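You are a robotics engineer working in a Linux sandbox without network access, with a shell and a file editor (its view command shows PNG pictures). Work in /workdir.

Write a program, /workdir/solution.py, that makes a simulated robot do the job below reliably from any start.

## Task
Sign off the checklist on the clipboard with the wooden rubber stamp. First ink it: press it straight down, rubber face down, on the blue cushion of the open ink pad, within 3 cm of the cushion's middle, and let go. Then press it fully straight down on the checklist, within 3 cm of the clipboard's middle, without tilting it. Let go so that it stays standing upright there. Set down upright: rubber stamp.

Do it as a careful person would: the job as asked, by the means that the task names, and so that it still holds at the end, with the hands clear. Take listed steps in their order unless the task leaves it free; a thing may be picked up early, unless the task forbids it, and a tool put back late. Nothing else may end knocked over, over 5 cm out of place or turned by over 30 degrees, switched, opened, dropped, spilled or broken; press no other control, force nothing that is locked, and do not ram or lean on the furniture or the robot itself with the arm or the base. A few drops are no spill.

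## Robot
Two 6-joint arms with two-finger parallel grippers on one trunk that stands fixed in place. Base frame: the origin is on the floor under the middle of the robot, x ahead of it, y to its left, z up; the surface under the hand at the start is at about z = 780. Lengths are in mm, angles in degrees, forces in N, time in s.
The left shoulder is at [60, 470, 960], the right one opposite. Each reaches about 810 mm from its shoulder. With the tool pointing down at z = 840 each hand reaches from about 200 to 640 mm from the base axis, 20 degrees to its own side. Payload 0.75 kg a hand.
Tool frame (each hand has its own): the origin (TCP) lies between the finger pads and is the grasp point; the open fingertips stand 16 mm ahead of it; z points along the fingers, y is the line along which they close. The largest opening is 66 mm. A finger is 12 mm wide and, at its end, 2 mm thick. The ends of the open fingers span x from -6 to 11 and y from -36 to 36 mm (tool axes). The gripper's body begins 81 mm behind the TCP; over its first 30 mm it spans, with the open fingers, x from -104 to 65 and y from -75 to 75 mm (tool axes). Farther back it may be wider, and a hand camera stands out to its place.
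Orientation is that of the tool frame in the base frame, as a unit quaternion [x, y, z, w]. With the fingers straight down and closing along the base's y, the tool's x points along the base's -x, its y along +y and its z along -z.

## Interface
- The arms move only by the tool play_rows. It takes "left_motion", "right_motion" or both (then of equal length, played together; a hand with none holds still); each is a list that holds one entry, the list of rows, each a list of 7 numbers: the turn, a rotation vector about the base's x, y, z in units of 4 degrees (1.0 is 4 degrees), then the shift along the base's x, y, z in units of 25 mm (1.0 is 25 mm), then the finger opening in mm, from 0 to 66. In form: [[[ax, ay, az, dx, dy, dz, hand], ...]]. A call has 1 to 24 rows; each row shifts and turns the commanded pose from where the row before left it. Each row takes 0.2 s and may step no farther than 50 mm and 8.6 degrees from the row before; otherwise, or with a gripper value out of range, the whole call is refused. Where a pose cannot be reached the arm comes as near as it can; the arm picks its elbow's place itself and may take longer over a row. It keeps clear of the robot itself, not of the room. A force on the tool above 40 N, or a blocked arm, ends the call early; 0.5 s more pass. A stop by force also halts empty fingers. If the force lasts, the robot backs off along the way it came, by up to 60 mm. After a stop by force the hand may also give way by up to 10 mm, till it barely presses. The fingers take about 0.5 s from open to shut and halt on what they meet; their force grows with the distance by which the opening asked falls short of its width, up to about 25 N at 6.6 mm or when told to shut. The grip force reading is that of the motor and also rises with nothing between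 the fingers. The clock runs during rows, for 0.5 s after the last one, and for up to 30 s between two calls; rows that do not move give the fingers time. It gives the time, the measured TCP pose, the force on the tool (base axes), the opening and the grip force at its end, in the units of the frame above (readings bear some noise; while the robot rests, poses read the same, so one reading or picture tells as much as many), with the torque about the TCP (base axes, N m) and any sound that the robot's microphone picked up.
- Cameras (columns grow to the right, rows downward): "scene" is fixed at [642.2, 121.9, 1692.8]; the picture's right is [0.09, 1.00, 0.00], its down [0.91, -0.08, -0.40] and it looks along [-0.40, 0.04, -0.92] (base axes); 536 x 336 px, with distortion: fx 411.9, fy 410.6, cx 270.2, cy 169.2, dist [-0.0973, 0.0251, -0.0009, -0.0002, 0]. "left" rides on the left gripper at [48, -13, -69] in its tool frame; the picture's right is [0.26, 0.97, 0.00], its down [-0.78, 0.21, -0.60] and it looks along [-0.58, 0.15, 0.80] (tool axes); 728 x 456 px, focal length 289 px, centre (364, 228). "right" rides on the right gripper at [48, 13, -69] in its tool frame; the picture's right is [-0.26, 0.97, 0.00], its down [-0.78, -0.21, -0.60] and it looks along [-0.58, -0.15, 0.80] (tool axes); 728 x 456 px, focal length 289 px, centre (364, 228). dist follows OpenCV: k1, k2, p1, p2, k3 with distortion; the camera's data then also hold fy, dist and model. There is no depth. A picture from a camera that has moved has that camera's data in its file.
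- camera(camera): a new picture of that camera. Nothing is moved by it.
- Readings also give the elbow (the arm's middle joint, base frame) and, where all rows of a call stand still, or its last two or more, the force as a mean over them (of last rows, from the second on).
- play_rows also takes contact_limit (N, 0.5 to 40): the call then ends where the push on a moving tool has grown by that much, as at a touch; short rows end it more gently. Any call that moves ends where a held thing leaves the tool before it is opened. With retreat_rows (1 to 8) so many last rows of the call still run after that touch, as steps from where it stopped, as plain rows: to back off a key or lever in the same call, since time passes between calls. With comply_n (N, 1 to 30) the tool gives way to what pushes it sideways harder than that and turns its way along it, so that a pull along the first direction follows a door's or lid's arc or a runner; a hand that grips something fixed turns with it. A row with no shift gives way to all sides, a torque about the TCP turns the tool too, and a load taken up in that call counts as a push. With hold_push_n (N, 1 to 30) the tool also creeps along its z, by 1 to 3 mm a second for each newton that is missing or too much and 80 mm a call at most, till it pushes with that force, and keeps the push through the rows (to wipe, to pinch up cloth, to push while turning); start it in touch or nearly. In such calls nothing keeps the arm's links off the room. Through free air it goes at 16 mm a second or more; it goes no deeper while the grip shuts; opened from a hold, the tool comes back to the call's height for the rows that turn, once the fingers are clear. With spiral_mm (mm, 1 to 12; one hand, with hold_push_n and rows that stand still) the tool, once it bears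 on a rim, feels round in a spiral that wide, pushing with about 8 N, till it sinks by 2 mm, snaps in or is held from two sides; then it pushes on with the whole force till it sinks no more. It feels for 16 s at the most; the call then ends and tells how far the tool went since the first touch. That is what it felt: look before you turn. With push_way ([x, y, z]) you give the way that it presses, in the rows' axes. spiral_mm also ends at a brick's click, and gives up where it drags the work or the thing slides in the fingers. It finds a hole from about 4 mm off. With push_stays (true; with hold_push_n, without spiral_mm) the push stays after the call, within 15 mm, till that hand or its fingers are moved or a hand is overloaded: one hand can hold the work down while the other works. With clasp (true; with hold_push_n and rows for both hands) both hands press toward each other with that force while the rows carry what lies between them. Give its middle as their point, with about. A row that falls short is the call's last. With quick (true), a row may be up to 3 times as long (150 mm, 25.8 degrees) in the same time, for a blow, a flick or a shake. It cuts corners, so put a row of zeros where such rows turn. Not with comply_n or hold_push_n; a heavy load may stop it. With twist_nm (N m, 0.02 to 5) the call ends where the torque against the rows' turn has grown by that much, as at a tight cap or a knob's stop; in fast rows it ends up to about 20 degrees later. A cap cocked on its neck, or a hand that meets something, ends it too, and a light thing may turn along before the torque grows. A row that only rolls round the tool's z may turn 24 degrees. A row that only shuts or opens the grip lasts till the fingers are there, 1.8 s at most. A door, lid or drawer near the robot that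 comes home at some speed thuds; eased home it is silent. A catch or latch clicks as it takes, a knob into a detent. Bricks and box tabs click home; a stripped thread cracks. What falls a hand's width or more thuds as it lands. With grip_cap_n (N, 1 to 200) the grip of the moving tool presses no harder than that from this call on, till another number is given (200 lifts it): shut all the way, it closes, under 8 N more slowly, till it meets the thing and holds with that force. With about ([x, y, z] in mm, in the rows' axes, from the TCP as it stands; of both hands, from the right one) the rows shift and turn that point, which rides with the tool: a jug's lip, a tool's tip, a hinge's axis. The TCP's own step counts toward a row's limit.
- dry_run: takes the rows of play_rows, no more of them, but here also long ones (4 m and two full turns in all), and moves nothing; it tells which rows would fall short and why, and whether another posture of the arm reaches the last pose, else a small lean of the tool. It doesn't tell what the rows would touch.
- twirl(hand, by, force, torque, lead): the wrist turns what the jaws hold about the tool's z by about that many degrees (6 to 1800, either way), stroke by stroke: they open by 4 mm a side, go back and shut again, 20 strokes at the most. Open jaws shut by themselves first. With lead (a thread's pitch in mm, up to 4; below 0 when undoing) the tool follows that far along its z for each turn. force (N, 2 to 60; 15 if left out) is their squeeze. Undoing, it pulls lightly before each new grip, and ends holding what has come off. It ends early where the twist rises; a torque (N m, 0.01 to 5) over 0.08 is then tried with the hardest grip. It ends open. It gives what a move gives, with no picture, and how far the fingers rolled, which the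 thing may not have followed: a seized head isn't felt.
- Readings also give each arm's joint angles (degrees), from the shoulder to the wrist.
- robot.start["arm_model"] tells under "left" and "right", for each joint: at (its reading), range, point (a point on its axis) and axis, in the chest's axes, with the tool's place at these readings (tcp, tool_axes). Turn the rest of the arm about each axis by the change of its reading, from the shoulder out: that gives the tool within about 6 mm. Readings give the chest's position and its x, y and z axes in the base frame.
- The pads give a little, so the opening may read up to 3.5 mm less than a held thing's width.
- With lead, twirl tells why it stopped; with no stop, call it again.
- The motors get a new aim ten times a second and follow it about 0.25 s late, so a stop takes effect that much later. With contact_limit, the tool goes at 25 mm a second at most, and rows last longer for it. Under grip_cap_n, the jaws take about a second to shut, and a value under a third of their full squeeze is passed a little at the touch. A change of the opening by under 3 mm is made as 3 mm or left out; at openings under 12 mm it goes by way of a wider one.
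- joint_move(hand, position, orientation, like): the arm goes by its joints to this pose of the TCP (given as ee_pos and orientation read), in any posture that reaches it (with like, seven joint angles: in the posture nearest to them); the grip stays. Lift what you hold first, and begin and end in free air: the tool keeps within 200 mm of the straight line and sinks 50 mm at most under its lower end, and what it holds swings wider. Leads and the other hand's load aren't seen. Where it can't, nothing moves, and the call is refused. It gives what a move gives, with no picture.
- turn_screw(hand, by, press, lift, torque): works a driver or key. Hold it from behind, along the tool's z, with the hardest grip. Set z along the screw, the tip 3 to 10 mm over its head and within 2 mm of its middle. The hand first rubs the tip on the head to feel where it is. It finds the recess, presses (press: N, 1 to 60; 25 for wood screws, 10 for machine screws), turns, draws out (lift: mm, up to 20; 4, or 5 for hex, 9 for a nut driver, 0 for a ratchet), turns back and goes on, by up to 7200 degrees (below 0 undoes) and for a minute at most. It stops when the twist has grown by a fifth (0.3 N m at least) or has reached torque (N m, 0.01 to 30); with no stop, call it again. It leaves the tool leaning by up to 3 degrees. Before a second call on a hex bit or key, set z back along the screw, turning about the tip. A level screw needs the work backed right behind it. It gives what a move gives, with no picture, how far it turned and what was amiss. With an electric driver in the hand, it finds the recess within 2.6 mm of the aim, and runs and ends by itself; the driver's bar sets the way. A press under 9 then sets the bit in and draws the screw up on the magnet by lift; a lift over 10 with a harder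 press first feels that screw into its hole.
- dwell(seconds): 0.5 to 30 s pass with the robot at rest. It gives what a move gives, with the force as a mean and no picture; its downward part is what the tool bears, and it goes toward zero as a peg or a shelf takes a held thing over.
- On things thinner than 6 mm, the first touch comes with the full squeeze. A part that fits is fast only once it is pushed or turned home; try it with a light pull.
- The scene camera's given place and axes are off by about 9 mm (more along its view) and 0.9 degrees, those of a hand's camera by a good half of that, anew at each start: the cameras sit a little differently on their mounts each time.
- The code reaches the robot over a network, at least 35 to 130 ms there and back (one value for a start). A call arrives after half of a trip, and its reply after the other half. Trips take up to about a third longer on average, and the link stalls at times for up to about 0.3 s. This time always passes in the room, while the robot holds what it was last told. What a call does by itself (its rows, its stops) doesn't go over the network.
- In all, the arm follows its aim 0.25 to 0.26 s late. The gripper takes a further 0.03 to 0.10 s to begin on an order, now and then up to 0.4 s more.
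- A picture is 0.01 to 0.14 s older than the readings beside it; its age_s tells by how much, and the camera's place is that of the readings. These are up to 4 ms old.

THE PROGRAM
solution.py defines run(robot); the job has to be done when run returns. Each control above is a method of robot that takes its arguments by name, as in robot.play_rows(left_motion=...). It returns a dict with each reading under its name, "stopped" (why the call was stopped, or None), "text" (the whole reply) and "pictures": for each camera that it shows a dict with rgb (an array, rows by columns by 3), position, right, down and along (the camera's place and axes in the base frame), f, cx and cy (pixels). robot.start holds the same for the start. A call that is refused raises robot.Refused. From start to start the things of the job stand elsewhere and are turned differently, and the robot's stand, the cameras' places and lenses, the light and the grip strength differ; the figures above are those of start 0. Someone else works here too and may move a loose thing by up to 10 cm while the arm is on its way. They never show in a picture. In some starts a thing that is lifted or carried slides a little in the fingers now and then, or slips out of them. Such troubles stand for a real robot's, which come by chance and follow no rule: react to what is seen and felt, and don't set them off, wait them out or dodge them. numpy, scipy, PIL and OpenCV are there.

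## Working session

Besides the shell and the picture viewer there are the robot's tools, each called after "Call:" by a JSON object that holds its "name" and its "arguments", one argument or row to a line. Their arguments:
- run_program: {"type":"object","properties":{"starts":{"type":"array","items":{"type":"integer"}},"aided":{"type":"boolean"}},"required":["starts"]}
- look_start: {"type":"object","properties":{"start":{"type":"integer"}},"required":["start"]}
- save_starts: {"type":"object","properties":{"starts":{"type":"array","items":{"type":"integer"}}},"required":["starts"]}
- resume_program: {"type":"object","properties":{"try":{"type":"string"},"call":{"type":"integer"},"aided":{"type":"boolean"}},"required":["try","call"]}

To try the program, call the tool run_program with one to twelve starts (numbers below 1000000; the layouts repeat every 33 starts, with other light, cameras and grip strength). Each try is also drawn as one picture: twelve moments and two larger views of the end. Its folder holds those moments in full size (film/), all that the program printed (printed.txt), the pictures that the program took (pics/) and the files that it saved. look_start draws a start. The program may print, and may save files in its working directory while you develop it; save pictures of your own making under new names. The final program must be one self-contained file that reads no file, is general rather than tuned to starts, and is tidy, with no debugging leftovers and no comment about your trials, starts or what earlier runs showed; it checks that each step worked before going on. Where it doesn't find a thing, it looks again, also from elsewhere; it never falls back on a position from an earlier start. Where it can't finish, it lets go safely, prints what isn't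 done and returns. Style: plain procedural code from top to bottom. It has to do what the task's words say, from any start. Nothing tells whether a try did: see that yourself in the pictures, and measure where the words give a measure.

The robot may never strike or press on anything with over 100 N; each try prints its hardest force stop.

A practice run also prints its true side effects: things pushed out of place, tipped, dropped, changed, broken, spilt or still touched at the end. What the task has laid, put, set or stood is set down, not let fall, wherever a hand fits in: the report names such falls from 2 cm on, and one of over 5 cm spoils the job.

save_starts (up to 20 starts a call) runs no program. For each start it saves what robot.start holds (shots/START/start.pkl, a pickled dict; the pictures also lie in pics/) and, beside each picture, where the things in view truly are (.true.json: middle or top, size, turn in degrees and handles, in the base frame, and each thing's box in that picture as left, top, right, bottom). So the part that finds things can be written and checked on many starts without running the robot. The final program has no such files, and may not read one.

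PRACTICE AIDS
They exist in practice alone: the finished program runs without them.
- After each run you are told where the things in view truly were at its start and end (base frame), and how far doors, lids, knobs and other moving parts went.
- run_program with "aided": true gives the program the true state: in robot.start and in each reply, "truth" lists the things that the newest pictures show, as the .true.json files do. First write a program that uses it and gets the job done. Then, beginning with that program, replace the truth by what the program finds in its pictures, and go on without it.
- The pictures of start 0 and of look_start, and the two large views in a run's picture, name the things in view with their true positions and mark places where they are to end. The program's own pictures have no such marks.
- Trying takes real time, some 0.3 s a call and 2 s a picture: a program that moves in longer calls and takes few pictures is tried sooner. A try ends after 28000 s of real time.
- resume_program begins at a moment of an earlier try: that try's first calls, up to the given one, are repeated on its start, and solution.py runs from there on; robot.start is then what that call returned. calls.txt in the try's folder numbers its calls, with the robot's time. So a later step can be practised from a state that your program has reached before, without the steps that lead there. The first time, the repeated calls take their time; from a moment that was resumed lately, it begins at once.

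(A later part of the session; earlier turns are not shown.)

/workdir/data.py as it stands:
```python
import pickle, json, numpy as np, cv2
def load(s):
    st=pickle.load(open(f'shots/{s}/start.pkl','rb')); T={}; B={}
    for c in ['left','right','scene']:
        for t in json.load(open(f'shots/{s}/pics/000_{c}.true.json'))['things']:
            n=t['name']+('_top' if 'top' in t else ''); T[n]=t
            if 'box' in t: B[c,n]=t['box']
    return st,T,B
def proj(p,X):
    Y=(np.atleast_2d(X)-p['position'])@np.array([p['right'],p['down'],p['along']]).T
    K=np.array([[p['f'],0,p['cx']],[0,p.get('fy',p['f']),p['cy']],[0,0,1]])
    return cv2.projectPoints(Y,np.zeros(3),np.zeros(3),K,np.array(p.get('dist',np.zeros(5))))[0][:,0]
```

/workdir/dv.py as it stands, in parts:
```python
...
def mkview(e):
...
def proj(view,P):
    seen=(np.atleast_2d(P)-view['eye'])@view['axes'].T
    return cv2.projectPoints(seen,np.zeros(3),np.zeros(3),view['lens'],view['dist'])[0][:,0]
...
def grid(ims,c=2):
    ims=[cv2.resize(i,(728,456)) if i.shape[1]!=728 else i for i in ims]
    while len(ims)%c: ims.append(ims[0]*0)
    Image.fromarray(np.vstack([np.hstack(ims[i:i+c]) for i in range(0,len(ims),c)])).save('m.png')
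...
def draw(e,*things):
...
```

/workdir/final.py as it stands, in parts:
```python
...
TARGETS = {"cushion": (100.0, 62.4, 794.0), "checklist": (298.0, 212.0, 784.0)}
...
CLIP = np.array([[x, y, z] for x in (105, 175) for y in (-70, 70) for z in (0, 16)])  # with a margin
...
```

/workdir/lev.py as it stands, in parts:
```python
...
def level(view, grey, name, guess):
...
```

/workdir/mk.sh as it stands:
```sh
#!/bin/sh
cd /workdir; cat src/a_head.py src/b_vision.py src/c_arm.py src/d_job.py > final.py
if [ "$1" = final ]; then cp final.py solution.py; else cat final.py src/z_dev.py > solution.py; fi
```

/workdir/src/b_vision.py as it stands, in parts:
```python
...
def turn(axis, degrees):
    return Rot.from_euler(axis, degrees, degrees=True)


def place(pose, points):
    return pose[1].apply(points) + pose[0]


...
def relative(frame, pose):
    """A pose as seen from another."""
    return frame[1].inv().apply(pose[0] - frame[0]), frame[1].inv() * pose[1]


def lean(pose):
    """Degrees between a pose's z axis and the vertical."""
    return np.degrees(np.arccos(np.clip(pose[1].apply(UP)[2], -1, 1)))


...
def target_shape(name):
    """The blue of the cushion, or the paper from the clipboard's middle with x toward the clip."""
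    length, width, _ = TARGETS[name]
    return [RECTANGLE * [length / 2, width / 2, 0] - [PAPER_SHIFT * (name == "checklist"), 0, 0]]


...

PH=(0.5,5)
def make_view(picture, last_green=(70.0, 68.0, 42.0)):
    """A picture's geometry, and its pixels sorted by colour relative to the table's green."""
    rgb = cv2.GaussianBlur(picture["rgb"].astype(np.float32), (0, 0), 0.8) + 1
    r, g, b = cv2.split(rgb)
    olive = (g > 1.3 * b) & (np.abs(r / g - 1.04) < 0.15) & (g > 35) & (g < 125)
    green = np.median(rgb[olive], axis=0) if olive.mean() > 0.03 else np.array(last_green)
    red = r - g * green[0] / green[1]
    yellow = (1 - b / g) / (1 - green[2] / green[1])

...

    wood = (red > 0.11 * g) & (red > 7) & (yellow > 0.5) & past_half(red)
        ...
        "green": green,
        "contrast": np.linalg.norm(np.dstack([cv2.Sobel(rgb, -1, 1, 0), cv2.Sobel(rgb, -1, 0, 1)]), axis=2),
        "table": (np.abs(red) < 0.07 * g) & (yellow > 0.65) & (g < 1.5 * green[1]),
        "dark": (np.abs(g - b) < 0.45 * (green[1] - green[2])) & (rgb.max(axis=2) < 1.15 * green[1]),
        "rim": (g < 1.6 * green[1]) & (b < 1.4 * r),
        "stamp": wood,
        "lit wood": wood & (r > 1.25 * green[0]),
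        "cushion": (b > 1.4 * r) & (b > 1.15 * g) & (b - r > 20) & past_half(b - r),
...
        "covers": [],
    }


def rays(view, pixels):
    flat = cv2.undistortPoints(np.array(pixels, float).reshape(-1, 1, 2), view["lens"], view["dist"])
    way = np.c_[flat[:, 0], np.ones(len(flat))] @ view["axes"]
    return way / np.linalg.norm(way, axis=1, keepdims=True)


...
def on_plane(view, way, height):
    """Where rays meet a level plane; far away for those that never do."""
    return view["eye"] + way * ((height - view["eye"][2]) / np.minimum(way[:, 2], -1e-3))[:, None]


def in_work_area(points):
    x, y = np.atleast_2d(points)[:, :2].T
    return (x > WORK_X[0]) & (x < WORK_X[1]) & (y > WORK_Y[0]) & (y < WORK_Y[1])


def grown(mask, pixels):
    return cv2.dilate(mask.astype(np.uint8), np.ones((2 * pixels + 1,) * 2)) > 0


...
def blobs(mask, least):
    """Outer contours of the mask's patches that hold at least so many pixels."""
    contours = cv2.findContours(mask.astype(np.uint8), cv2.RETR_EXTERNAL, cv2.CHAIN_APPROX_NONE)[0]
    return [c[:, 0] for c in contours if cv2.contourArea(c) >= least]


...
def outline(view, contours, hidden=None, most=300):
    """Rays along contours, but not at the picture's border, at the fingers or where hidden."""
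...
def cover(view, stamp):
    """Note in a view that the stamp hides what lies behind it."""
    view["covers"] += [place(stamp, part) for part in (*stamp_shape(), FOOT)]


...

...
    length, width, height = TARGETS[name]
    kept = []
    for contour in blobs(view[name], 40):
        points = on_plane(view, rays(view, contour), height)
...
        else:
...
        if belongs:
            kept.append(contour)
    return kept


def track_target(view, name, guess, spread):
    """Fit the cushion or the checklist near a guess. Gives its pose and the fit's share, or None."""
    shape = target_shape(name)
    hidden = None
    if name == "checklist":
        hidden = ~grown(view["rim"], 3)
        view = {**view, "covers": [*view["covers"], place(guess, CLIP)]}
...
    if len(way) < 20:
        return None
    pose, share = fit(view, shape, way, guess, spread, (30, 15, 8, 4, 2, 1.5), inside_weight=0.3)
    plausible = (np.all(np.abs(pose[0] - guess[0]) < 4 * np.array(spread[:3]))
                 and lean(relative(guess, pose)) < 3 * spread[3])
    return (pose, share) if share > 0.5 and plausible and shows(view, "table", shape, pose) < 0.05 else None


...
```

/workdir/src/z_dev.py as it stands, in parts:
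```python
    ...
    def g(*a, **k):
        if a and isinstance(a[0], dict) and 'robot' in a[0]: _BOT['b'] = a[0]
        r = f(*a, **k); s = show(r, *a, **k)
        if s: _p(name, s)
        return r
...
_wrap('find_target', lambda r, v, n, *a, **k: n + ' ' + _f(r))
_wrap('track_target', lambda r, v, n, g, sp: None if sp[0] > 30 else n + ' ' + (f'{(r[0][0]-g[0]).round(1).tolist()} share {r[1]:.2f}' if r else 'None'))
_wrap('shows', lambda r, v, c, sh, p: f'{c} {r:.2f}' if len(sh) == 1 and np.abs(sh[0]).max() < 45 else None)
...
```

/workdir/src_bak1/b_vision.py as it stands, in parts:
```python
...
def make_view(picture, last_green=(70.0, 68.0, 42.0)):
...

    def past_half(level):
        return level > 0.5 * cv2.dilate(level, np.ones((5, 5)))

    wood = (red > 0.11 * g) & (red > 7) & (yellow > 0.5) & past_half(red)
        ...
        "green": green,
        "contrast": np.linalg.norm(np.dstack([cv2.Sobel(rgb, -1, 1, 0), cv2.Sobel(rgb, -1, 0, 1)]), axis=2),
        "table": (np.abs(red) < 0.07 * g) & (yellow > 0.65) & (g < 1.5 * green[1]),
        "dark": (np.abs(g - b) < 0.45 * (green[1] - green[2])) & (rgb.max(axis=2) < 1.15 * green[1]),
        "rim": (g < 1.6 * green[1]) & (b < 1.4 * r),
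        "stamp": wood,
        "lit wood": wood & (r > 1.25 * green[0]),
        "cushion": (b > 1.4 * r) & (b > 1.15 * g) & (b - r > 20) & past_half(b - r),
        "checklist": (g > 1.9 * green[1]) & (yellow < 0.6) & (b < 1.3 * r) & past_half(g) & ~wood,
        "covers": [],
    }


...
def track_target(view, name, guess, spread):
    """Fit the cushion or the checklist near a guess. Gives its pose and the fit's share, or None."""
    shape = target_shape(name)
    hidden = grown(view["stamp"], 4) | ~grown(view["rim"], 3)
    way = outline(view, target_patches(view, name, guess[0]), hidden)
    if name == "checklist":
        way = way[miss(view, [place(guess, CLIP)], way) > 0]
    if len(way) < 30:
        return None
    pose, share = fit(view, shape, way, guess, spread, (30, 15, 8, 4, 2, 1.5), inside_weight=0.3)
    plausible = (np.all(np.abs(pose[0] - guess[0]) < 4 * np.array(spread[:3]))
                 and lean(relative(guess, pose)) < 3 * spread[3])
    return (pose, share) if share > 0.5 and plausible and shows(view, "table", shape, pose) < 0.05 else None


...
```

```bash
cd /workdir && python3 - <<'E'
p='src/b_vision.py'; s=open(p).read()
a=s.index('def target_patches('); b=s.index('def track_target(')
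s=s[:a]+'''def target_patches(view, name, guess=None):
    """Contours of a target's colour in the work area, or of those that reach well into a guessed place."""
    length, width, height = TARGETS[name]
    kept = []
    for contour in blobs(view[name], 40):
        points = on_plane(view, rays(view, contour), height)
        if guess is None:
            belongs = in_work_area(points).mean() > 0.6
        else:
            local = np.abs(guess[1].inv().apply(points - guess[0])[:, :2]) / [length / 2, width / 2]
            belongs = np.mean(local.max(axis=1) < 0.85) > 0.03 or np.median(local.max(axis=1)) < 1.1
        if belongs:
            kept.append(contour)
    return kept


'''+s[b:]
s=s.replace('target_patches(view, name, guess[0])','target_patches(view, name, guess)')
s=s.replace('''    def past_half(level):
        return level > 0.5 * cv2.dilate(level, np.ones((5, 5)))
''','''    def past_half(level, share=0.5, window=5):
        return level > share * cv2.dilate(level, np.ones((window, window)))
''')
s=s.replace('& past_half(g) & ~wood','& past_half(g, *PH) & ~wood')
s=s.replace('def make_view(','PH=(0.5,5)\ndef make_view(')
open(p,'w').write(s)
E
./mk.sh; cat > ev4.py <<'E'
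from evalscene import *
import final,lev
SP=(7,7,5,2.5,2.5,5); SEG=0; V=0; SHOW=()
exec(' '.join(sys.argv[1:]))
H=pickle.load(open('hov.pkl','rb')); rng=np.random.default_rng(0); E={'checklist':[],'cushion':[]}; ims=[]
for j,h in enumerate(H):
    v=mkview(h['e']); cover(v,h['p']); g=h['g']; p=h['p']; name=h['name']; out=[]
    true=g[1].inv().apply(np.array(h['st']['centre'])-g[0])
    for k in range(3):
        guess=(g[0]+np.r_[rng.normal(0,5,2),0],g[1]*turn('z',rng.normal(0,1.5))); sp=SP
        if SEG:
            m=cv2.drawContours(np.zeros(v[name].shape,np.uint8),target_patches(v,name,guess),-1,1,-1)
            v2={**v,name:cv2.erode(grown(m,4).astype(np.uint8),np.ones((1,1)))>0}; lev.grown=lambda m,k:m
            t,_,_=lev.level(v2,np.ascontiguousarray(h['e']['pic']['rgb'][:,:,1]),name,guess)
            guess=(guess[0],Rot.from_rotvec(t,degrees=True)*guess[1]); sp=(7,7,5,SEG,SEG,SEG)
        r=track_target(v,name,guess,sp); s=guess if r is None else r[0]
        th=relative(s,p); d=place(th,[0,0,39])-true
        E[name].append((r is None,np.hypot(*d[:2]),d[2],lean(th)-h['st']['tilt']))
        out.append(('None' if r is None else f'{r[1]:.2f}')+f" {d.round().astype(int).tolist()} {lean(th):.1f}".replace(', ',','))
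    x=np.abs(E[name][-3:]).max(0)
    if V and (x[0] or x[1]>6 or x[3]>2.5): print(j,h['key'],'tool',round(180-lean(v['tool'])),'true',h['st']['tilt'],' | '.join(out))
    if j in SHOW:
        im=draw(h['e'],(target_shape(name),s)); way=outline({**v,'covers':[*v['covers'],place(guess,CLIP)]},target_patches(v,name,guess),~grown(v['rim'],3))
        for u in proj(v,v['eye']+100*way): cv2.circle(im,tuple(u.astype(int).tolist()),2,(255,0,255),-1)
        ims.append(im)
if ims: grid(ims)
for n,x in E.items():
    x=np.array(x); print(n[:3],'none',int(x[:,0].sum()),'/',len(x),'rms',np.sqrt((x[:,1:]**2).mean(0)).round(1),'max',np.abs(x[:,1:]).max(0).round(1),end=' ; ')
print()
E
python3 ev4.py "V=1" & (python3 ev4.py "final.PH=(0.62,13)" > o1.txt) ; wait; cat o1.txt; python3 ev4.py "final.PH=(0.7,13)" & python3 ev4.py "final.PH=(0.62,13);SEG=1.5"; wait
```

```text
3 008_start6:26 tool 1 true 5 0.68 [9,-1,-4] 6.5 | 0.69 [11,-1,-4] 6.4 | 0.69 [10,-3,-4] 6.1
4 009_start0:35 tool 34 true 4 0.93 [1,0,0] 4.3 | 0.70 [6,6,-1] 6.0 | 0.93 [-1,1,1] 4.2
5 009_start0:43 tool 30 true 5 0.56 [-7,0,-4] 4.5 | 1.00 [-2,1,0] 5.6 | 0.54 [3,-2,-4] 5.6
7 009_start23:25 tool 1 true 1 0.75 [-6,-1,-5] 0.5 | 0.64 [2,2,-6] 2.5 | 0.74 [-11,0,-5] 1.0
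8 009_start23:26 tool 2 true 2 0.76 [-1,-4,-5] 3.6 | 0.76 [-8,-2,-5] 2.2 | 0.67 [-2,2,-5] 3.4
12 010_start1:37 tool 31 true 8 None [-3,-6,-7] 5.2 | None [-1,5,-7] 5.2 | None [3,7,-7] 5.2
14 010_start12:19 tool 12 true 2 0.63 [-1,-8,2] 1.9 | 0.62 [1,-9,2] 2.1 | 0.64 [-5,-4,1] 1.0
15 010_start12:28 tool 12 true 2 0.61 [-9,-2,-2] 1.6 | 0.57 [-6,-6,-1] 3.1 | 0.61 [-6,-1,-2] 1.1
17 010_start2:18 tool 47 true 1 1.00 [0,0,0] 1.2 | 1.00 [-1,-2,1] 0.8 | 1.00 [3,6,-2] 2.2
19 010_start6:17 tool 38 true 0 0.93 [-3,-2,1] 0.6 | 0.93 [-7,-3,0] 1.0 | 0.93 [-15,-4,-1] 2.3
20 010_start6:18 tool 39 true 1 0.96 [-12,-1,-1] 0.1 | 1.00 [-5,-3,1] 0.6 | 1.00 [-1,-1,1] 1.3
21 011_start8:17 tool 31 true 5 0.99 [0,1,0] 2.4 | 0.99 [3,3,-1] 2.4 | 0.99 [6,4,-2] 2.6
22 011_start8:18 tool 32 true 5 1.00 [-1,1,0] 2.7 | 0.99 [0,1,-1] 2.6 | 1.00 [3,3,-2] 2.3
23 011_start9:17 tool 16 true 6 0.97 [-2,1,1] 5.9 | 0.97 [6,-5,-1] 5.7 | 0.97 [0,-1,1] 5.8
25 012_start34:16 tool 66 true 3 None [2,9,-5] 0.8 | None [12,-1,-5] 0.8 | None [1,-5,-5] 0.8
26 012_start34:17 tool 65 true 3 1.00 [12,-5,-4] 3.0 | 1.00 [21,-4,-5] 2.3 | 1.00 [11,6,-1] 1.7
27 012_start34:28 tool 3 true 4 0.65 [-17,0,-3] 2.0 | 0.65 [-18,0,-3] 2.0 | None [-3,-8,-4] 1.3
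28 012_start34:29 tool 2 true 3 0.51 [4,4,-3] 0.9 | 0.52 [2,4,-3] 0.9 | 0.72 [-16,0,-3] 2.2
29 012_start36:17 tool 34 true 10 0.93 [-14,-2,-3] 10.8 | 0.93 [-7,-5,0] 10.7 | 0.90 [-15,-3,-3] 10.9
30 012_start36:18 tool 34 true 11 0.88 [-11,-14,3] 11.3 | 0.88 [-14,1,-3] 11.1 | 0.88 [-14,-4,-1] 11.2
31 012_start36:27 tool 7 true 2 0.97 [-1,0,1] 2.4 | 0.95 [-12,3,1] 2.0 | 0.92 [-13,3,1] 2.1
38 012_start40:27 tool 14 true 1 0.88 [-1,1,0] 1.1 | 0.86 [0,0,0] 0.9 | 0.86 [-8,6,-2] 2.4
41 012_start54:30 tool 8 true 4 None [3,3,-4] 0.6 | None [-2,1,-4] 0.6 | None [1,-5,-4] 0.6
42 012_start54:31 tool 7 true 3 0.73 [-2,3,2] 2.7 | None [11,-7,-3] 1.5 | None [9,-4,-3] 1.5
44 009_start0:7 tool 42 true 1 0.89 [9,2,1] 1.8 | 1.00 [1,2,2] 2.0 | 1.00 [-7,4,-3] 1.7
48 010_start0:8 tool 44 true 10 0.92 [4,3,-1] 5.8 | 0.92 [9,2,0] 5.7 | 1.00 [1,2,1] 5.9
50 010_start12:8 tool 4 true 2 0.99 [-4,0,1] 4.8 | 0.99 [-4,0,1] 4.8 | 0.99 [-4,0,1] 4.9
53 011_start3:7 tool 3 true 4 1.00 [4,-1,-2] 0.6 | 1.00 [4,-1,-2] 0.8 | 1.00 [4,-1,-2] 0.7
54 011_start3:36 tool 41 true 1 0.68 [3,-5,-2] 1.4 | None [6,2,-7] 2.3 | None [7,3,-7] 2.3
57 011_start4:23 tool 26 true 4 None [-1,-7,-7] 1.0 | None [-11,-11,-7] 1.0 | 0.65 [-3,3,-4] 1.5
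58 011_start4:31 tool 26 true 4 1.00 [-3,1,1] 2.2 | None [0,-9,-6] 1.2 | 1.00 [-4,0,2] 1.9
59 011_start4:38 tool 26 true 4 1.00 [-3,2,1] 1.9 | 0.72 [-8,4,-5] 1.4 | 0.72 [-7,5,-6] 1.7
61 011_start4:52 tool 30 true 5 1.00 [-5,-2,2] 2.7 | 1.00 [-5,-2,2] 2.7 | 0.77 [-4,2,-5] 2.4
67 012_start36:6 tool 4 true 3 1.00 [4,0,0] 0.2 | 1.00 [4,0,0] 0.4 | 1.00 [4,0,0] 0.4
68 012_start37:8 tool 17 true 4 1.00 [-5,0,1] 1.6 | 1.00 [-4,1,1] 2.4 | 1.00 [-6,-2,2] 0.7
72 012_start54:7 tool 4 true 4 1.00 [0,6,1] 0.2 | 1.00 [0,6,1] 0.2 | 1.00 [0,6,1] 0.3
73 012_start62:7 tool 4 true 3 1.00 [-4,0,0] 0.3 | 1.00 [-4,0,0] 0.4 | 1.00 [-4,0,0] 0.3
che none 12 / 129 rms [6.9 2.4 1.2] max [21.3  7.   3.4] ; cus none 5 / 93 rms [4.6 2.2 2.1] max [15.9  7.1  4.3] ; 
che none 12 / 129 rms [6.9 2.4 1.3] max [21.3  7.   3.4] ; cus none 5 / 93 rms [4.6 2.2 2.1] max [15.9  7.1  4.3] ; 
che none 12 / 129 rms [6.6 2.3 1.2] max [21.3  7.   3.4] ; cus none 5 / 93 rms [4.6 2.2 2.1] max [15.9  7.1  4.3] ; 
che none 4 / 129 rms [5.5 2.2 0.8] max [21.   5.8  2.7] ; cus none 2 / 93 rms [3.6 1.6 1.6] max [11.3  7.5  4.7] ; 
```

```bash
cd /workdir && python3 ev4.py "SEG=0.5;V=1" & python3 ev4.py "final.PH=(0.7,13);SEG=0.5" > /workdir/o1.txt; wait; cat /workdir/o1.txt
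```

```text
1 008_start6:13 tool 42 true 3 0.85 [-9,5,-3] 2.3 | 0.85 [-9,6,-4] 2.3 | 1.00 [-2,1,0] 2.3
2 008_start6:20 tool 1 true 1 0.84 [6,-1,0] 1.0 | 0.84 [-1,0,0] 1.2 | 0.84 [0,-1,0] 1.1
3 008_start6:26 tool 1 true 5 0.86 [-1,-1,0] 4.4 | 0.84 [2,-1,0] 4.3 | 0.86 [6,-1,0] 4.2
5 009_start0:43 tool 30 true 5 None [-7,-2,-1] 5.8 | 1.00 [-1,1,0] 5.7 | 0.55 [4,-3,-4] 5.6
7 009_start23:25 tool 1 true 1 0.75 [-6,-3,-6] 0.5 | 0.75 [-5,-3,-6] 0.6 | 0.75 [-7,-3,-6] 0.5
8 009_start23:26 tool 2 true 2 0.76 [-6,-4,-5] 2.7 | 0.76 [-7,-4,-5] 2.6 | 0.76 [-6,-3,-5] 2.7
12 010_start1:37 tool 31 true 8 0.70 [-6,3,-5] 8.7 | 0.70 [-6,3,-4] 8.7 | None [9,10,-9] 8.5
14 010_start12:19 tool 12 true 2 0.85 [0,-1,1] 2.0 | 0.83 [8,0,1] 2.1 | 0.84 [-4,0,1] 2.2
15 010_start12:28 tool 12 true 2 0.56 [-5,3,-5] 2.1 | 0.82 [-1,0,0] 2.1 | 0.60 [3,1,-4] 1.9
19 010_start6:17 tool 38 true 0 0.93 [-2,-2,1] 0.5 | 0.93 [-4,0,0] 0.5 | 0.93 [-8,2,-2] 0.4
20 010_start6:18 tool 39 true 1 0.96 [-7,4,-2] 1.5 | 0.96 [-5,2,-1] 1.5 | 1.00 [0,1,0] 1.8
21 011_start8:17 tool 31 true 5 0.99 [-1,0,0] 2.4 | 0.99 [-1,0,0] 2.4 | 0.99 [0,0,0] 2.3
25 012_start34:16 tool 66 true 3 None [0,9,-5] 2.4 | None [9,-1,-5] 2.7 | None [-1,-4,-5] 1.6
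26 012_start34:17 tool 65 true 3 1.00 [8,-11,-4] 3.7 | 1.00 [18,-11,-5] 3.0 | 1.00 [7,1,-1] 2.4
27 012_start34:28 tool 3 true 4 0.57 [-7,4,-5] 4.5 | 0.57 [-7,3,-5] 4.5 | 0.72 [0,1,1] 4.6
29 012_start36:17 tool 34 true 10 0.93 [-9,2,-3] 10.6 | 0.93 [-4,-2,0] 10.6 | 0.91 [-10,2,-4] 10.6
30 012_start36:18 tool 34 true 11 0.88 [-2,-7,3] 11.1 | 0.88 [-12,3,-3] 11.2 | 0.88 [-10,0,-1] 11.2
31 012_start36:27 tool 7 true 2 0.98 [2,-5,0] 3.9 | 0.87 [-6,-6,-1] 4.0 | 0.87 [-12,-5,0] 3.8
42 012_start54:31 tool 7 true 3 0.67 [-2,0,0] 3.2 | None [18,-2,-5] 3.1 | 0.72 [-1,0,0] 3.3
44 009_start0:7 tool 42 true 1 0.89 [9,2,1] 1.6 | 1.00 [0,2,2] 1.8 | 1.00 [-6,4,-4] 2.0
48 010_start0:8 tool 44 true 10 0.92 [4,3,-1] 5.5 | 0.92 [8,2,0] 5.3 | 1.00 [0,2,1] 5.3
53 011_start3:7 tool 3 true 4 0.99 [4,1,-1] 1.7 | 1.00 [5,1,-2] 1.3 | 1.00 [5,1,-2] 1.4
54 011_start3:36 tool 41 true 1 0.82 [-1,1,1] 1.4 | None [6,4,-7] 1.3 | None [6,5,-7] 1.3
57 011_start4:23 tool 26 true 4 1.00 [-1,0,1] 4.0 | 0.69 [-1,-11,1] 4.1 | 1.00 [-1,0,1] 4.0
58 011_start4:31 tool 26 true 4 1.00 [0,1,0] 4.1 | 0.71 [-1,-11,1] 4.1 | 1.00 [0,0,1] 4.1
67 012_start36:6 tool 4 true 3 1.00 [4,0,-1] 0.2 | 1.00 [4,0,-1] 0.1 | 1.00 [4,0,-1] 0.1
68 012_start37:8 tool 17 true 4 1.00 [-2,0,1] 3.2 | 1.00 [-1,0,1] 3.4 | 0.86 [-2,-7,1] 3.3
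72 012_start54:7 tool 4 true 4 1.00 [0,6,1] 0.3 | 1.00 [-1,6,1] 0.6 | 1.00 [0,5,1] 0.4
che none 6 / 129 rms [5.2 2.3 0.8] max [20.7  9.4  2.7] ; cus none 2 / 93 rms [3.7 1.7 1.6] max [11.4  7.5  4.7] ; 
che none 6 / 129 rms [5.4 2.3 0.8] max [20.7  9.4  2.7] ; cus none 2 / 93 rms [3.7 1.7 1.6] max [11.4  7.5  4.7] ; 
```

```bash
cd /workdir && ls && cat mk.sh && wc -l src/*.py && cat src/a_head.py src/b_vision.py
```

```text
calib.py
calib2.py
calib3.py
calobs.pkl
calres.pkl
chk.py
col.py
crop.py
crops.png
data.py
dbg1.py
dbg2.py
dbg3.py
dbg4.py
dv.py
es.txt
ev4.py
evalhand.py
evalhover.py
evalhover2.py
evalhover3.py
evalplan.py
evalscene.py
evalvis.py
final.py
fingcal.pkl
fitfing.py
fitfing2.py
fitmodel.py
hov.pkl
hov.py
lev.py
m.png
mk.sh
mont.py
o1.txt
o2.txt
pics
probe_lib.py
reach.py
res.py
runs
sheet0.png
sheet1.png
sheet2.png
sheet3.png
shots
solution.py
src
src_bak1
start0
t.py
t1.py
t2.py
tab.py
tr.sh
vis0.py
#!/bin/sh
cd /workdir; cat src/a_head.py src/b_vision.py src/c_arm.py src/d_job.py > final.py
if [ "$1" = final ]; then cp final.py solution.py; else cat final.py src/z_dev.py > solution.py; fi
   54 src/a_head.py
  335 src/b_vision.py
  200 src/c_arm.py
  280 src/d_job.py
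   62 src/z_dev.py
  931 total
"""Ink the rubber stamp on its pad, then press it on the checklist and leave it standing.

Things are found by fitting their known shapes to their outlines in the pictures:
roughly with the scene camera, then closely with the camera of the working hand.
A pose is a pair (position in mm, Rotation) in the base frame.
"""
import cv2
import numpy as np
from scipy.spatial.transform import Rotation as Rot

HANDS = ("left", "right")
UP = np.array([0.0, 0.0, 1.0])
RECTANGLE = np.array([[1, 1, 0], [-1, 1, 0], [-1, -1, 0], [1, -1, 0]])

# The work surface, and the flat targets on it: length, width, height of the top.
TABLE_Z = 780.0
WORK_X, WORK_Y = (200.0, 680.0), (-680.0, 680.0)
TARGETS = {"cushion": (100.0, 62.4, 794.0), "checklist": (298.0, 212.0, 784.0)}
PAPER_SHIFT = 6.4  # from the clipboard's middle to the paper's, away from the clip
CLIP = np.array([[x, y, z] for x in (105, 175) for y in (-70, 70) for z in (0, 16)])  # with a margin

# The stamp, from the middle of its rubber face: the wooden block and the turned handle.
BLOCK_HALF, BLOCK_Z, BLOCK_ROUNDING = (31.1, 15.0), (4.9, 16.4), 2.3
NECK = [(16, 9.3), (29, 7.7), (35, 7.0)]  # height, radius
BULB = [(35, 7.0), (57, 15.6), (61, 15.9), (65, 15.7), (69, 14.3), (73, 10.3), (78, 0.2)]
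KNOB = np.array([0.0, 0.0, 61.0])
LABEL = np.vstack([RECTANGLE * [27.5, 2, 0] + [0, 16, z] for z in (1, 18)])  # on a long side, with a margin
FOOT = np.vstack([RECTANGLE * [33, 17, 0] + z * UP for z in (0, 18)])  # block, label and rubber

# Corners of a finger's end in the tool frame, with y counted from its gripping face.
FINGER = np.array([[7.5, 2.2, 16.0], [7.9, -0.1, 16.0], [-1.9, -0.1, 16.0],
                   [-24.0, 6.0, -45.0], [20.2, 27.5, -45.0]])

# The arms. Beyond MAX_SPAN from shoulder to wrist the joints' friction swamps the force reading.
SHOULDER = {"left": np.array([60.0, 470.0, 960.0]), "right": np.array([60.0, -470.0, 960.0])}
UPPER_ARM, FOREARM, HAND_LENGTH, MAX_SPAN = 306.0, 300.0, 200.0, 580.0
GRIPPER_BODY = np.array([[x, y, -81.0] for x in (-104, 65) for y in (-75, 75)])
PLATFORM_X, PLATFORM_Z = 230.0, 850.0
GRIP_POINT = np.array([2.0, 0.0, 2.0])
OPEN, SHUT = 66.0, 0.0
PARK = {"left": np.array([280.0, 640.0, 1060.0]), "right": np.array([280.0, -640.0, 1060.0])}
SEARCH_SPOTS = [(300.0, 480.0), (300.0, 280.0), (280.0, 80.0), (400.0, 200.0), (420.0, 420.0)]
CLEAR_Z = 930.0  # at this height an empty hand passes over everything on the table

# Errors to be reckoned with in what a camera shows: mm in height, degrees of tilt.
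SCENE_SLACK, HAND_SLACK = (8.0, 1.0), (10.0, 4.0)
INDEPENDENT_RAYS = 60  # neighbouring points of an outline share their errors

MAX_TILT = 65  # degrees between the fingers and the stamp's handle
CARRY_LIFT, HOVER = 45.0, 20.0  # of the rubber face: over the table on the way, over its place at last
FRICTION_N = 6.0  # what the force reads while the hand sinks through free air
PRESS_N, TOUCH_N = 12.0, 6.0  # for stamping, and for only setting down
ACCEPTED = {"cushion": 22.0, "checklist": 24.0}  # mm from the middle
ATTEMPTS = 7  # for each of the two steps


# ---------------------------------------------------------------- poses and shapes

def turn(axis, degrees):
    return Rot.from_euler(axis, degrees, degrees=True)


def place(pose, points):
    return pose[1].apply(points) + pose[0]


def compose(first, second):
    return place(first, second[0]), first[1] * second[1]


def relative(frame, pose):
    """A pose as seen from another."""
    return frame[1].inv().apply(pose[0] - frame[0]), frame[1].inv() * pose[1]


def lean(pose):
    """Degrees between a pose's z axis and the vertical."""
    return np.degrees(np.arccos(np.clip(pose[1].apply(UP)[2], -1, 1)))


def heading(pose):
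    x = pose[1].apply([1.0, 0.0, 0.0])
    return np.degrees(np.arctan2(x[1], x[0]))


def wrap(degrees, period=360.0):
    return (degrees + period / 2) % period - period / 2


def stamp_shape():
    """The stamp's wood as convex parts, each given by its corner points."""
    signs = 2 * np.indices((2, 2, 2)).reshape(3, -1).T - 1
    core = np.array([*BLOCK_HALF, (BLOCK_Z[1] - BLOCK_Z[0]) / 2]) - BLOCK_ROUNDING
    rounding = BLOCK_ROUNDING * np.vstack([np.eye(3), (1 - np.eye(3)) / np.sqrt(2)])
    block = np.vstack([signs * (core + bulge) for bulge in rounding]) + UP * np.mean(BLOCK_Z)
    around = np.linspace(0, 2 * np.pi, 28, endpoint=False)
    turned = [np.vstack([np.c_[r * np.cos(around), r * np.sin(around), np.full(28, z)] for z, r in part])
              for part in (NECK, BULB)]
    return [block, *turned]


def target_shape(name):
    """The blue of the cushion, or the paper from the clipboard's middle with x toward the clip."""
    length, width, _ = TARGETS[name]
    return [RECTANGLE * [length / 2, width / 2, 0] - [PAPER_SHIFT * (name == "checklist"), 0, 0]]


def footprint_shape():
    """The room that the stamp needs on the table."""
    return [RECTANGLE * [BLOCK_HALF[0] + 8, BLOCK_HALF[1] + 8, 0]]


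def finger_shape(opening):
    return [(FINGER + [0, opening / 2, 0]) * [1, side, 1] for side in (1, -1)]


# ---------------------------------------------------------------- pictures

PH=(0.5,5)
def make_view(picture, last_green=(70.0, 68.0, 42.0)):
    """A picture's geometry, and its pixels sorted by colour relative to the table's green."""
    rgb = cv2.GaussianBlur(picture["rgb"].astype(np.float32), (0, 0), 0.8) + 1
    r, g, b = cv2.split(rgb)
    olive = (g > 1.3 * b) & (np.abs(r / g - 1.04) < 0.15) & (g > 35) & (g < 125)
    green = np.median(rgb[olive], axis=0) if olive.mean() > 0.03 else np.array(last_green)
    red = r - g * green[0] / green[1]
    yellow = (1 - b / g) / (1 - green[2] / green[1])

    def past_half(level, share=0.5, window=5):
        return level > share * cv2.dilate(level, np.ones((window, window)))

    wood = (red > 0.11 * g) & (red > 7) & (yellow > 0.5) & past_half(red)
    f = picture["f"]
    return {
        "eye": np.array(picture["position"], float),
        "axes": np.array([picture["right"], picture["down"], picture["along"]], float),
        "lens": np.array([[f, 0, picture["cx"]], [0, picture.get("fy", f), picture["cy"]], [0, 0, 1]]),
        "dist": np.array(picture.get("dist", np.zeros(5)), float),
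        "green": green,
        "contrast": np.linalg.norm(np.dstack([cv2.Sobel(rgb, -1, 1, 0), cv2.Sobel(rgb, -1, 0, 1)]), axis=2),
        "table": (np.abs(red) < 0.07 * g) & (yellow > 0.65) & (g < 1.5 * green[1]),
        "dark": (np.abs(g - b) < 0.45 * (green[1] - green[2])) & (rgb.max(axis=2) < 1.15 * green[1]),
        "rim": (g < 1.6 * green[1]) & (b < 1.4 * r),
        "stamp": wood,
        "lit wood": wood & (r > 1.25 * green[0]),
        "cushion": (b > 1.4 * r) & (b > 1.15 * g) & (b - r > 20) & past_half(b - r),
        "checklist": (g > 1.9 * green[1]) & (yellow < 0.6) & (b < 1.3 * r) & past_half(g, *PH) & ~wood,
        "covers": [],
    }


def rays(view, pixels):
    flat = cv2.undistortPoints(np.array(pixels, float).reshape(-1, 1, 2), view["lens"], view["dist"])
    way = np.c_[flat[:, 0], np.ones(len(flat))] @ view["axes"]
    return way / np.linalg.norm(way, axis=1, keepdims=True)


def sample(view, mask, points):
    """The mask's values where the points appear; 0 for points outside the picture."""
    seen = (points - view["eye"]) @ view["axes"].T
    ahead = seen[:, 2] > 0.5 * np.linalg.norm(seen, axis=1)
    seen[~ahead] = UP
    if view["dist"].any():
        pixels = cv2.projectPoints(seen, np.zeros(3), np.zeros(3), view["lens"], view["dist"])[0][:, 0]
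    else:
        pixels = (seen / seen[:, 2:]) @ view["lens"][:2].T
    u, v = np.round(pixels).astype(int).T
    inside = ahead & (u >= 0) & (v >= 0) & (u < mask.shape[1]) & (v < mask.shape[0])
    return np.where(inside, mask[v * inside, u * inside], 0)


def on_plane(view, way, height):
    """Where rays meet a level plane; far away for those that never do."""
    return view["eye"] + way * ((height - view["eye"][2]) / np.minimum(way[:, 2], -1e-3))[:, None]


def in_work_area(points):
    x, y = np.atleast_2d(points)[:, :2].T
    return (x > WORK_X[0]) & (x < WORK_X[1]) & (y > WORK_Y[0]) & (y < WORK_Y[1])


def grown(mask, pixels):
    return cv2.dilate(mask.astype(np.uint8), np.ones((2 * pixels + 1,) * 2)) > 0


def wood_patches(view):
    """Contours of the wood-coloured patches, freed of offshoots much thinner than the stamp's neck."""
    radius = int(3 * view["lens"][0, 0] / max(view["eye"][2] - TABLE_Z, 150))
    disc = cv2.getStructuringElement(cv2.MORPH_ELLIPSE, (2 * radius + 1,) * 2)
    return blobs(cv2.morphologyEx(view["stamp"].astype(np.uint8), cv2.MORPH_OPEN, disc), 30)


def blobs(mask, least):
    """Outer contours of the mask's patches that hold at least so many pixels."""
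    contours = cv2.findContours(mask.astype(np.uint8), cv2.RETR_EXTERNAL, cv2.CHAIN_APPROX_NONE)[0]
    return [c[:, 0] for c in contours if cv2.contourArea(c) >= least]


def miss(view, parts, way):
    """By how many pixels rays pass outside the outline of convex parts (below 0: inside)."""
    nearest = np.full(len(way), np.inf)
    for corners in parts:
        corners = corners - view["eye"]
        middle = corners.mean(axis=0)
        if len(corners) > 4:
            across = np.cross(middle, [0.6, 0.64, 0.48])
            flat = corners @ np.c_[across, np.cross(middle, across) / np.linalg.norm(middle)]
            flat = 1000 * flat / (corners @ middle)[:, None]
            corners = corners[cv2.convexHull(flat.astype(np.float32), returnPoints=False)[:, 0]]
        normals = np.cross(corners, np.roll(corners, -1, axis=0))
        normals *= (-np.sign(normals @ middle) / (np.linalg.norm(normals, axis=1) + 1e-9))[:, None]
        nearest = np.minimum(nearest, (way @ normals.T).max(axis=1))
    return nearest * view["lens"][0, 0]


def on_edge(view, contour):
    """A contour's pixels, each moved across it to where the colour changes fastest."""
    along = np.roll(contour, -2, axis=0) - np.roll(contour, 2, axis=0)
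    outward = along[:, ::-1] * [-1, 1] / (np.linalg.norm(along, axis=1, keepdims=True) + 1e-6)
    probes = (contour[:, None] + np.arange(-1, 2.3, 0.2)[:, None] * outward[:, None]).astype(np.float32)
    contrast = cv2.remap(view["contrast"], probes, None, cv2.INTER_CUBIC)
    return probes[np.arange(len(contour)), contrast.argmax(axis=1)]


def outline(view, contours, hidden=None, most=300):
    """Rays along contours, but not at the picture's border, at the fingers or where hidden."""
    usable = np.pad(np.ones_like(view["table"])[3:-3, 3:-3], 3)
    if hidden is not None:
        usable &= ~hidden
    pixels = [pixel for c in contours for pixel in on_edge(view, c)[usable[c[:, 1], c[:, 0]]]]
    if not pixels:
        return np.zeros((0, 3))
    way = rays(view, pixels)
    way = way[miss(view, view["covers"], way) > 2.5]
    return way[::len(way) // most + 1]


def fit(view, shape, way, guess, spread, widths, pivot=(0, 0, 0), inside_weight=1.0):
    """Move a shape from a guessed pose till its outline lies on the rays.

    spread says how far the guess may be off (x, y, z in mm; turns about them in degrees).
    widths are the distances in pixels, one a round, beyond which a ray hardly counts.
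    Gives the pose and the share of the rays that lie on the outline.
    """
    centre = place(guess, pivot)

    def posed(step):
        rot = Rot.from_rotvec(step[3:], degrees=True) * guess[1]
        return centre + step[:3] - rot.apply(pivot), rot

    def errors(step):
        pose = posed(step)
        return miss(view, [place(pose, part) for part in shape], way)

    step, prior = np.zeros(6), 1 / np.square(spread, dtype=float)
    for width in np.repeat(widths, 3):
        error = errors(step)
        slope = np.column_stack([(errors(step + 0.02 * e) - error) / 0.02 for e in np.eye(6)])
        weight = np.where(error > 0, 1, inside_weight) / (width + error ** 2 / width) ** 2
        weight *= INDEPENDENT_RAYS / len(way)
        normal = slope.T @ (slope * weight[:, None]) + np.diag(prior)
        step -= np.linalg.solve(normal, slope.T @ (weight * error) + prior * step)
    tolerance = 0.7 + 0.4 * view["lens"][0, 0] / np.linalg.norm(centre - view["eye"])
    return posed(step), np.mean(np.abs(errors(step)) < tolerance)


def shows(view, colour, shape, pose):
    """The share of a shape's uncovered place in the picture that has a colour; 1 if none is seen."""
    mix = np.random.default_rng(0)
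    inner = [mix.dirichlet(np.full(len(part), 4.0 / len(part)), 150) @ part for part in shape]
    points = place(pose, np.vstack(inner))
    way = points - view["eye"]
    points = points[miss(view, view["covers"], way / np.linalg.norm(way, axis=1, keepdims=True)) > 0]
    seen = sample(view, np.ones_like(view[colour]), points) if len(points) else np.zeros(1)
    return sample(view, view[colour], points).sum() / seen.sum() if seen.any() else 1.0


def cover(view, stamp):
    """Note in a view that the stamp hides what lies behind it."""
    view["covers"] += [place(stamp, part) for part in (*stamp_shape(), FOOT)]


# ---------------------------------------------------------------- finding things

def target_patches(view, name, guess=None):
    """Contours of a target's colour in the work area, or of those that reach well into a guessed place."""
    length, width, height = TARGETS[name]
    kept = []
    for contour in blobs(view[name], 40):
        points = on_plane(view, rays(view, contour), height)
        if guess is None:
            belongs = in_work_area(points).mean() > 0.6
        else:
            local = np.abs(guess[1].inv().apply(points - guess[0])[:, :2]) / [length / 2, width / 2]
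            belongs = np.mean(local.max(axis=1) < 0.85) > 0.03 or np.median(local.max(axis=1)) < 1.1
        if belongs:
            kept.append(contour)
    return kept


def track_target(view, name, guess, spread):
    """Fit the cushion or the checklist near a guess. Gives its pose and the fit's share, or None."""
    shape = target_shape(name)
    hidden = None
    if name == "checklist":
        hidden = ~grown(view["rim"], 3)
        view = {**view, "covers": [*view["covers"], place(guess, CLIP)]}
    way = outline(view, target_patches(view, name, guess), hidden)
    if len(way) < 20:
        return None
    pose, share = fit(view, shape, way, guess, spread, (30, 15, 8, 4, 2, 1.5), inside_weight=0.3)
    plausible = (np.all(np.abs(pose[0] - guess[0]) < 4 * np.array(spread[:3]))
                 and lean(relative(guess, pose)) < 3 * spread[3])
    return (pose, share) if share > 0.5 and plausible and shows(view, "table", shape, pose) < 0.05 else None


def find_target(view, name, slack):
    """The pose of the cushion or the checklist, or None. slack: the view's error (mm, degrees)."""
    length, width, height = TARGETS[name]
    contours = target_patches(view, name)
    if not contours:
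        return None
    patches = cv2.drawContours(np.zeros(view[name].shape, np.uint8), contours, -1, 1, -1)

    # Slide the rectangle over a top view: onto its own colour, and off the bare table.
    cell = 5.0
    x, y = np.meshgrid(np.arange(WORK_X[0] - 100, WORK_X[1] + 100, cell),
                       np.arange(WORK_Y[0] - 100, WORK_Y[1] + 100, cell))
    grid = np.c_[x.ravel(), y.ravel(), np.full(x.size, height)]
    evidence = sample(view, patches - view["table"].astype(np.float32), grid).reshape(x.shape)
    half = int(np.hypot(length, width) / 2 / cell) + 1
    u, v = np.meshgrid(*[np.arange(-half, half + 1) * cell] * 2)
    found = []
    for yaw in np.arange(0, 180, 5):
        cos, sin = np.cos(np.radians(yaw)), np.sin(np.radians(yaw))
        kernel = (np.abs(u * cos + v * sin) < length / 2) & (np.abs(v * cos - u * sin) < width / 2)
        score = cv2.filter2D(evidence.astype(np.float32), -1, kernel.astype(np.float32)).ravel()
        found.append((score.max(), yaw, grid[score.argmax()]))
    _, yaw, middle = max(found, key=lambda entry: entry[0])
    spread = (60, 60, slack[0], slack[1], slack[1], 30)
    fits = [track_target(view, name, (middle, turn("z", yaw + quarter)), spread)
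            for quarter in ((0, 90, 180, 270) if name == "checklist" else (0, 90))]

    # The board reaches farther beyond the paper at the clip's end.
    beyond = [[length / 2 + 5, y, 0] for y in range(-90, 91, 10)]
    return max(filter(None, fits), default=(None,),
               key=lambda f: f[1] - 0.1 * sample(view, view["table"], place(f[0], beyond)).mean())[0]


def has_moved(name, before, after):
    """Whether a target and the bare table have changed places between two views of a fixed camera."""
    changed = (before[name] & after["table"]) | (after[name] & before["table"])
    area = sum(cv2.contourArea(contour) for contour in target_patches(before, name))
    return cv2.medianBlur(changed.astype(np.uint8), 3).sum() > 0.02 * area


def resting_poses():
    """The ways in which the stamp can stand or lie, each with the height of its face's middle."""
    ways = [(turn("z", yaw), 0.0) for yaw in range(0, 180, 45)]
    ways += [(turn("z", yaw) * turn("x", 90), 15.5) for yaw in range(0, 360, 45)]
    ways += [(turn("z", yaw) * turn("y", 106), 30.0) for yaw in range(0, 360, 45)]
    return ways


def find_stamp(view, slack, floor=TABLE_Z):
    """The pose of the stamp where it stands or lies at about a height, or None."""
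    shape, middle = stamp_shape(), np.array([0.0, 0.0, 35.0])
    best, best_share = None, 0.5
    for contour in wood_patches(view):
        moments = cv2.moments(contour)
        sight = rays(view, [[moments["m10"] / moments["m00"], moments["m01"] / moments["m00"]]])
        spot = on_plane(view, sight, floor + 35)[0]
        area = moments["m00"] * (np.linalg.norm(spot - view["eye"]) / view["lens"][0, 0]) ** 2
        left, top, wide, high = cv2.boundingRect(contour)
        lit = view["lit wood"][top:top + high, left:left + wide].sum() / moments["m00"]
        way = outline(view, [contour])
        if not (in_work_area(spot)[0] and 900 < area < 12000 and lit > 0.2 and len(way) > 25):
            continue
        for rest, foot in resting_poses():
            offset = rest.apply(middle)
            guess = (on_plane(view, sight, floor + foot + offset[2])[0] - offset, rest)
            if lean(guess) > 45 and best_share > 0.7 and lean(best) < 45:
                break
            pose, share = fit(view, shape, way, guess, (30, 30, slack[0], slack[1], slack[1], 30),
                              (12, 6, 3, 1.5), middle)
            if (share > best_share and abs(pose[0][2] - guess[0][2]) < 4 * slack[0]
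                    and shows(view, "stamp", shape, pose) > 0.75):
                best, best_share = pose, share
    return best
```

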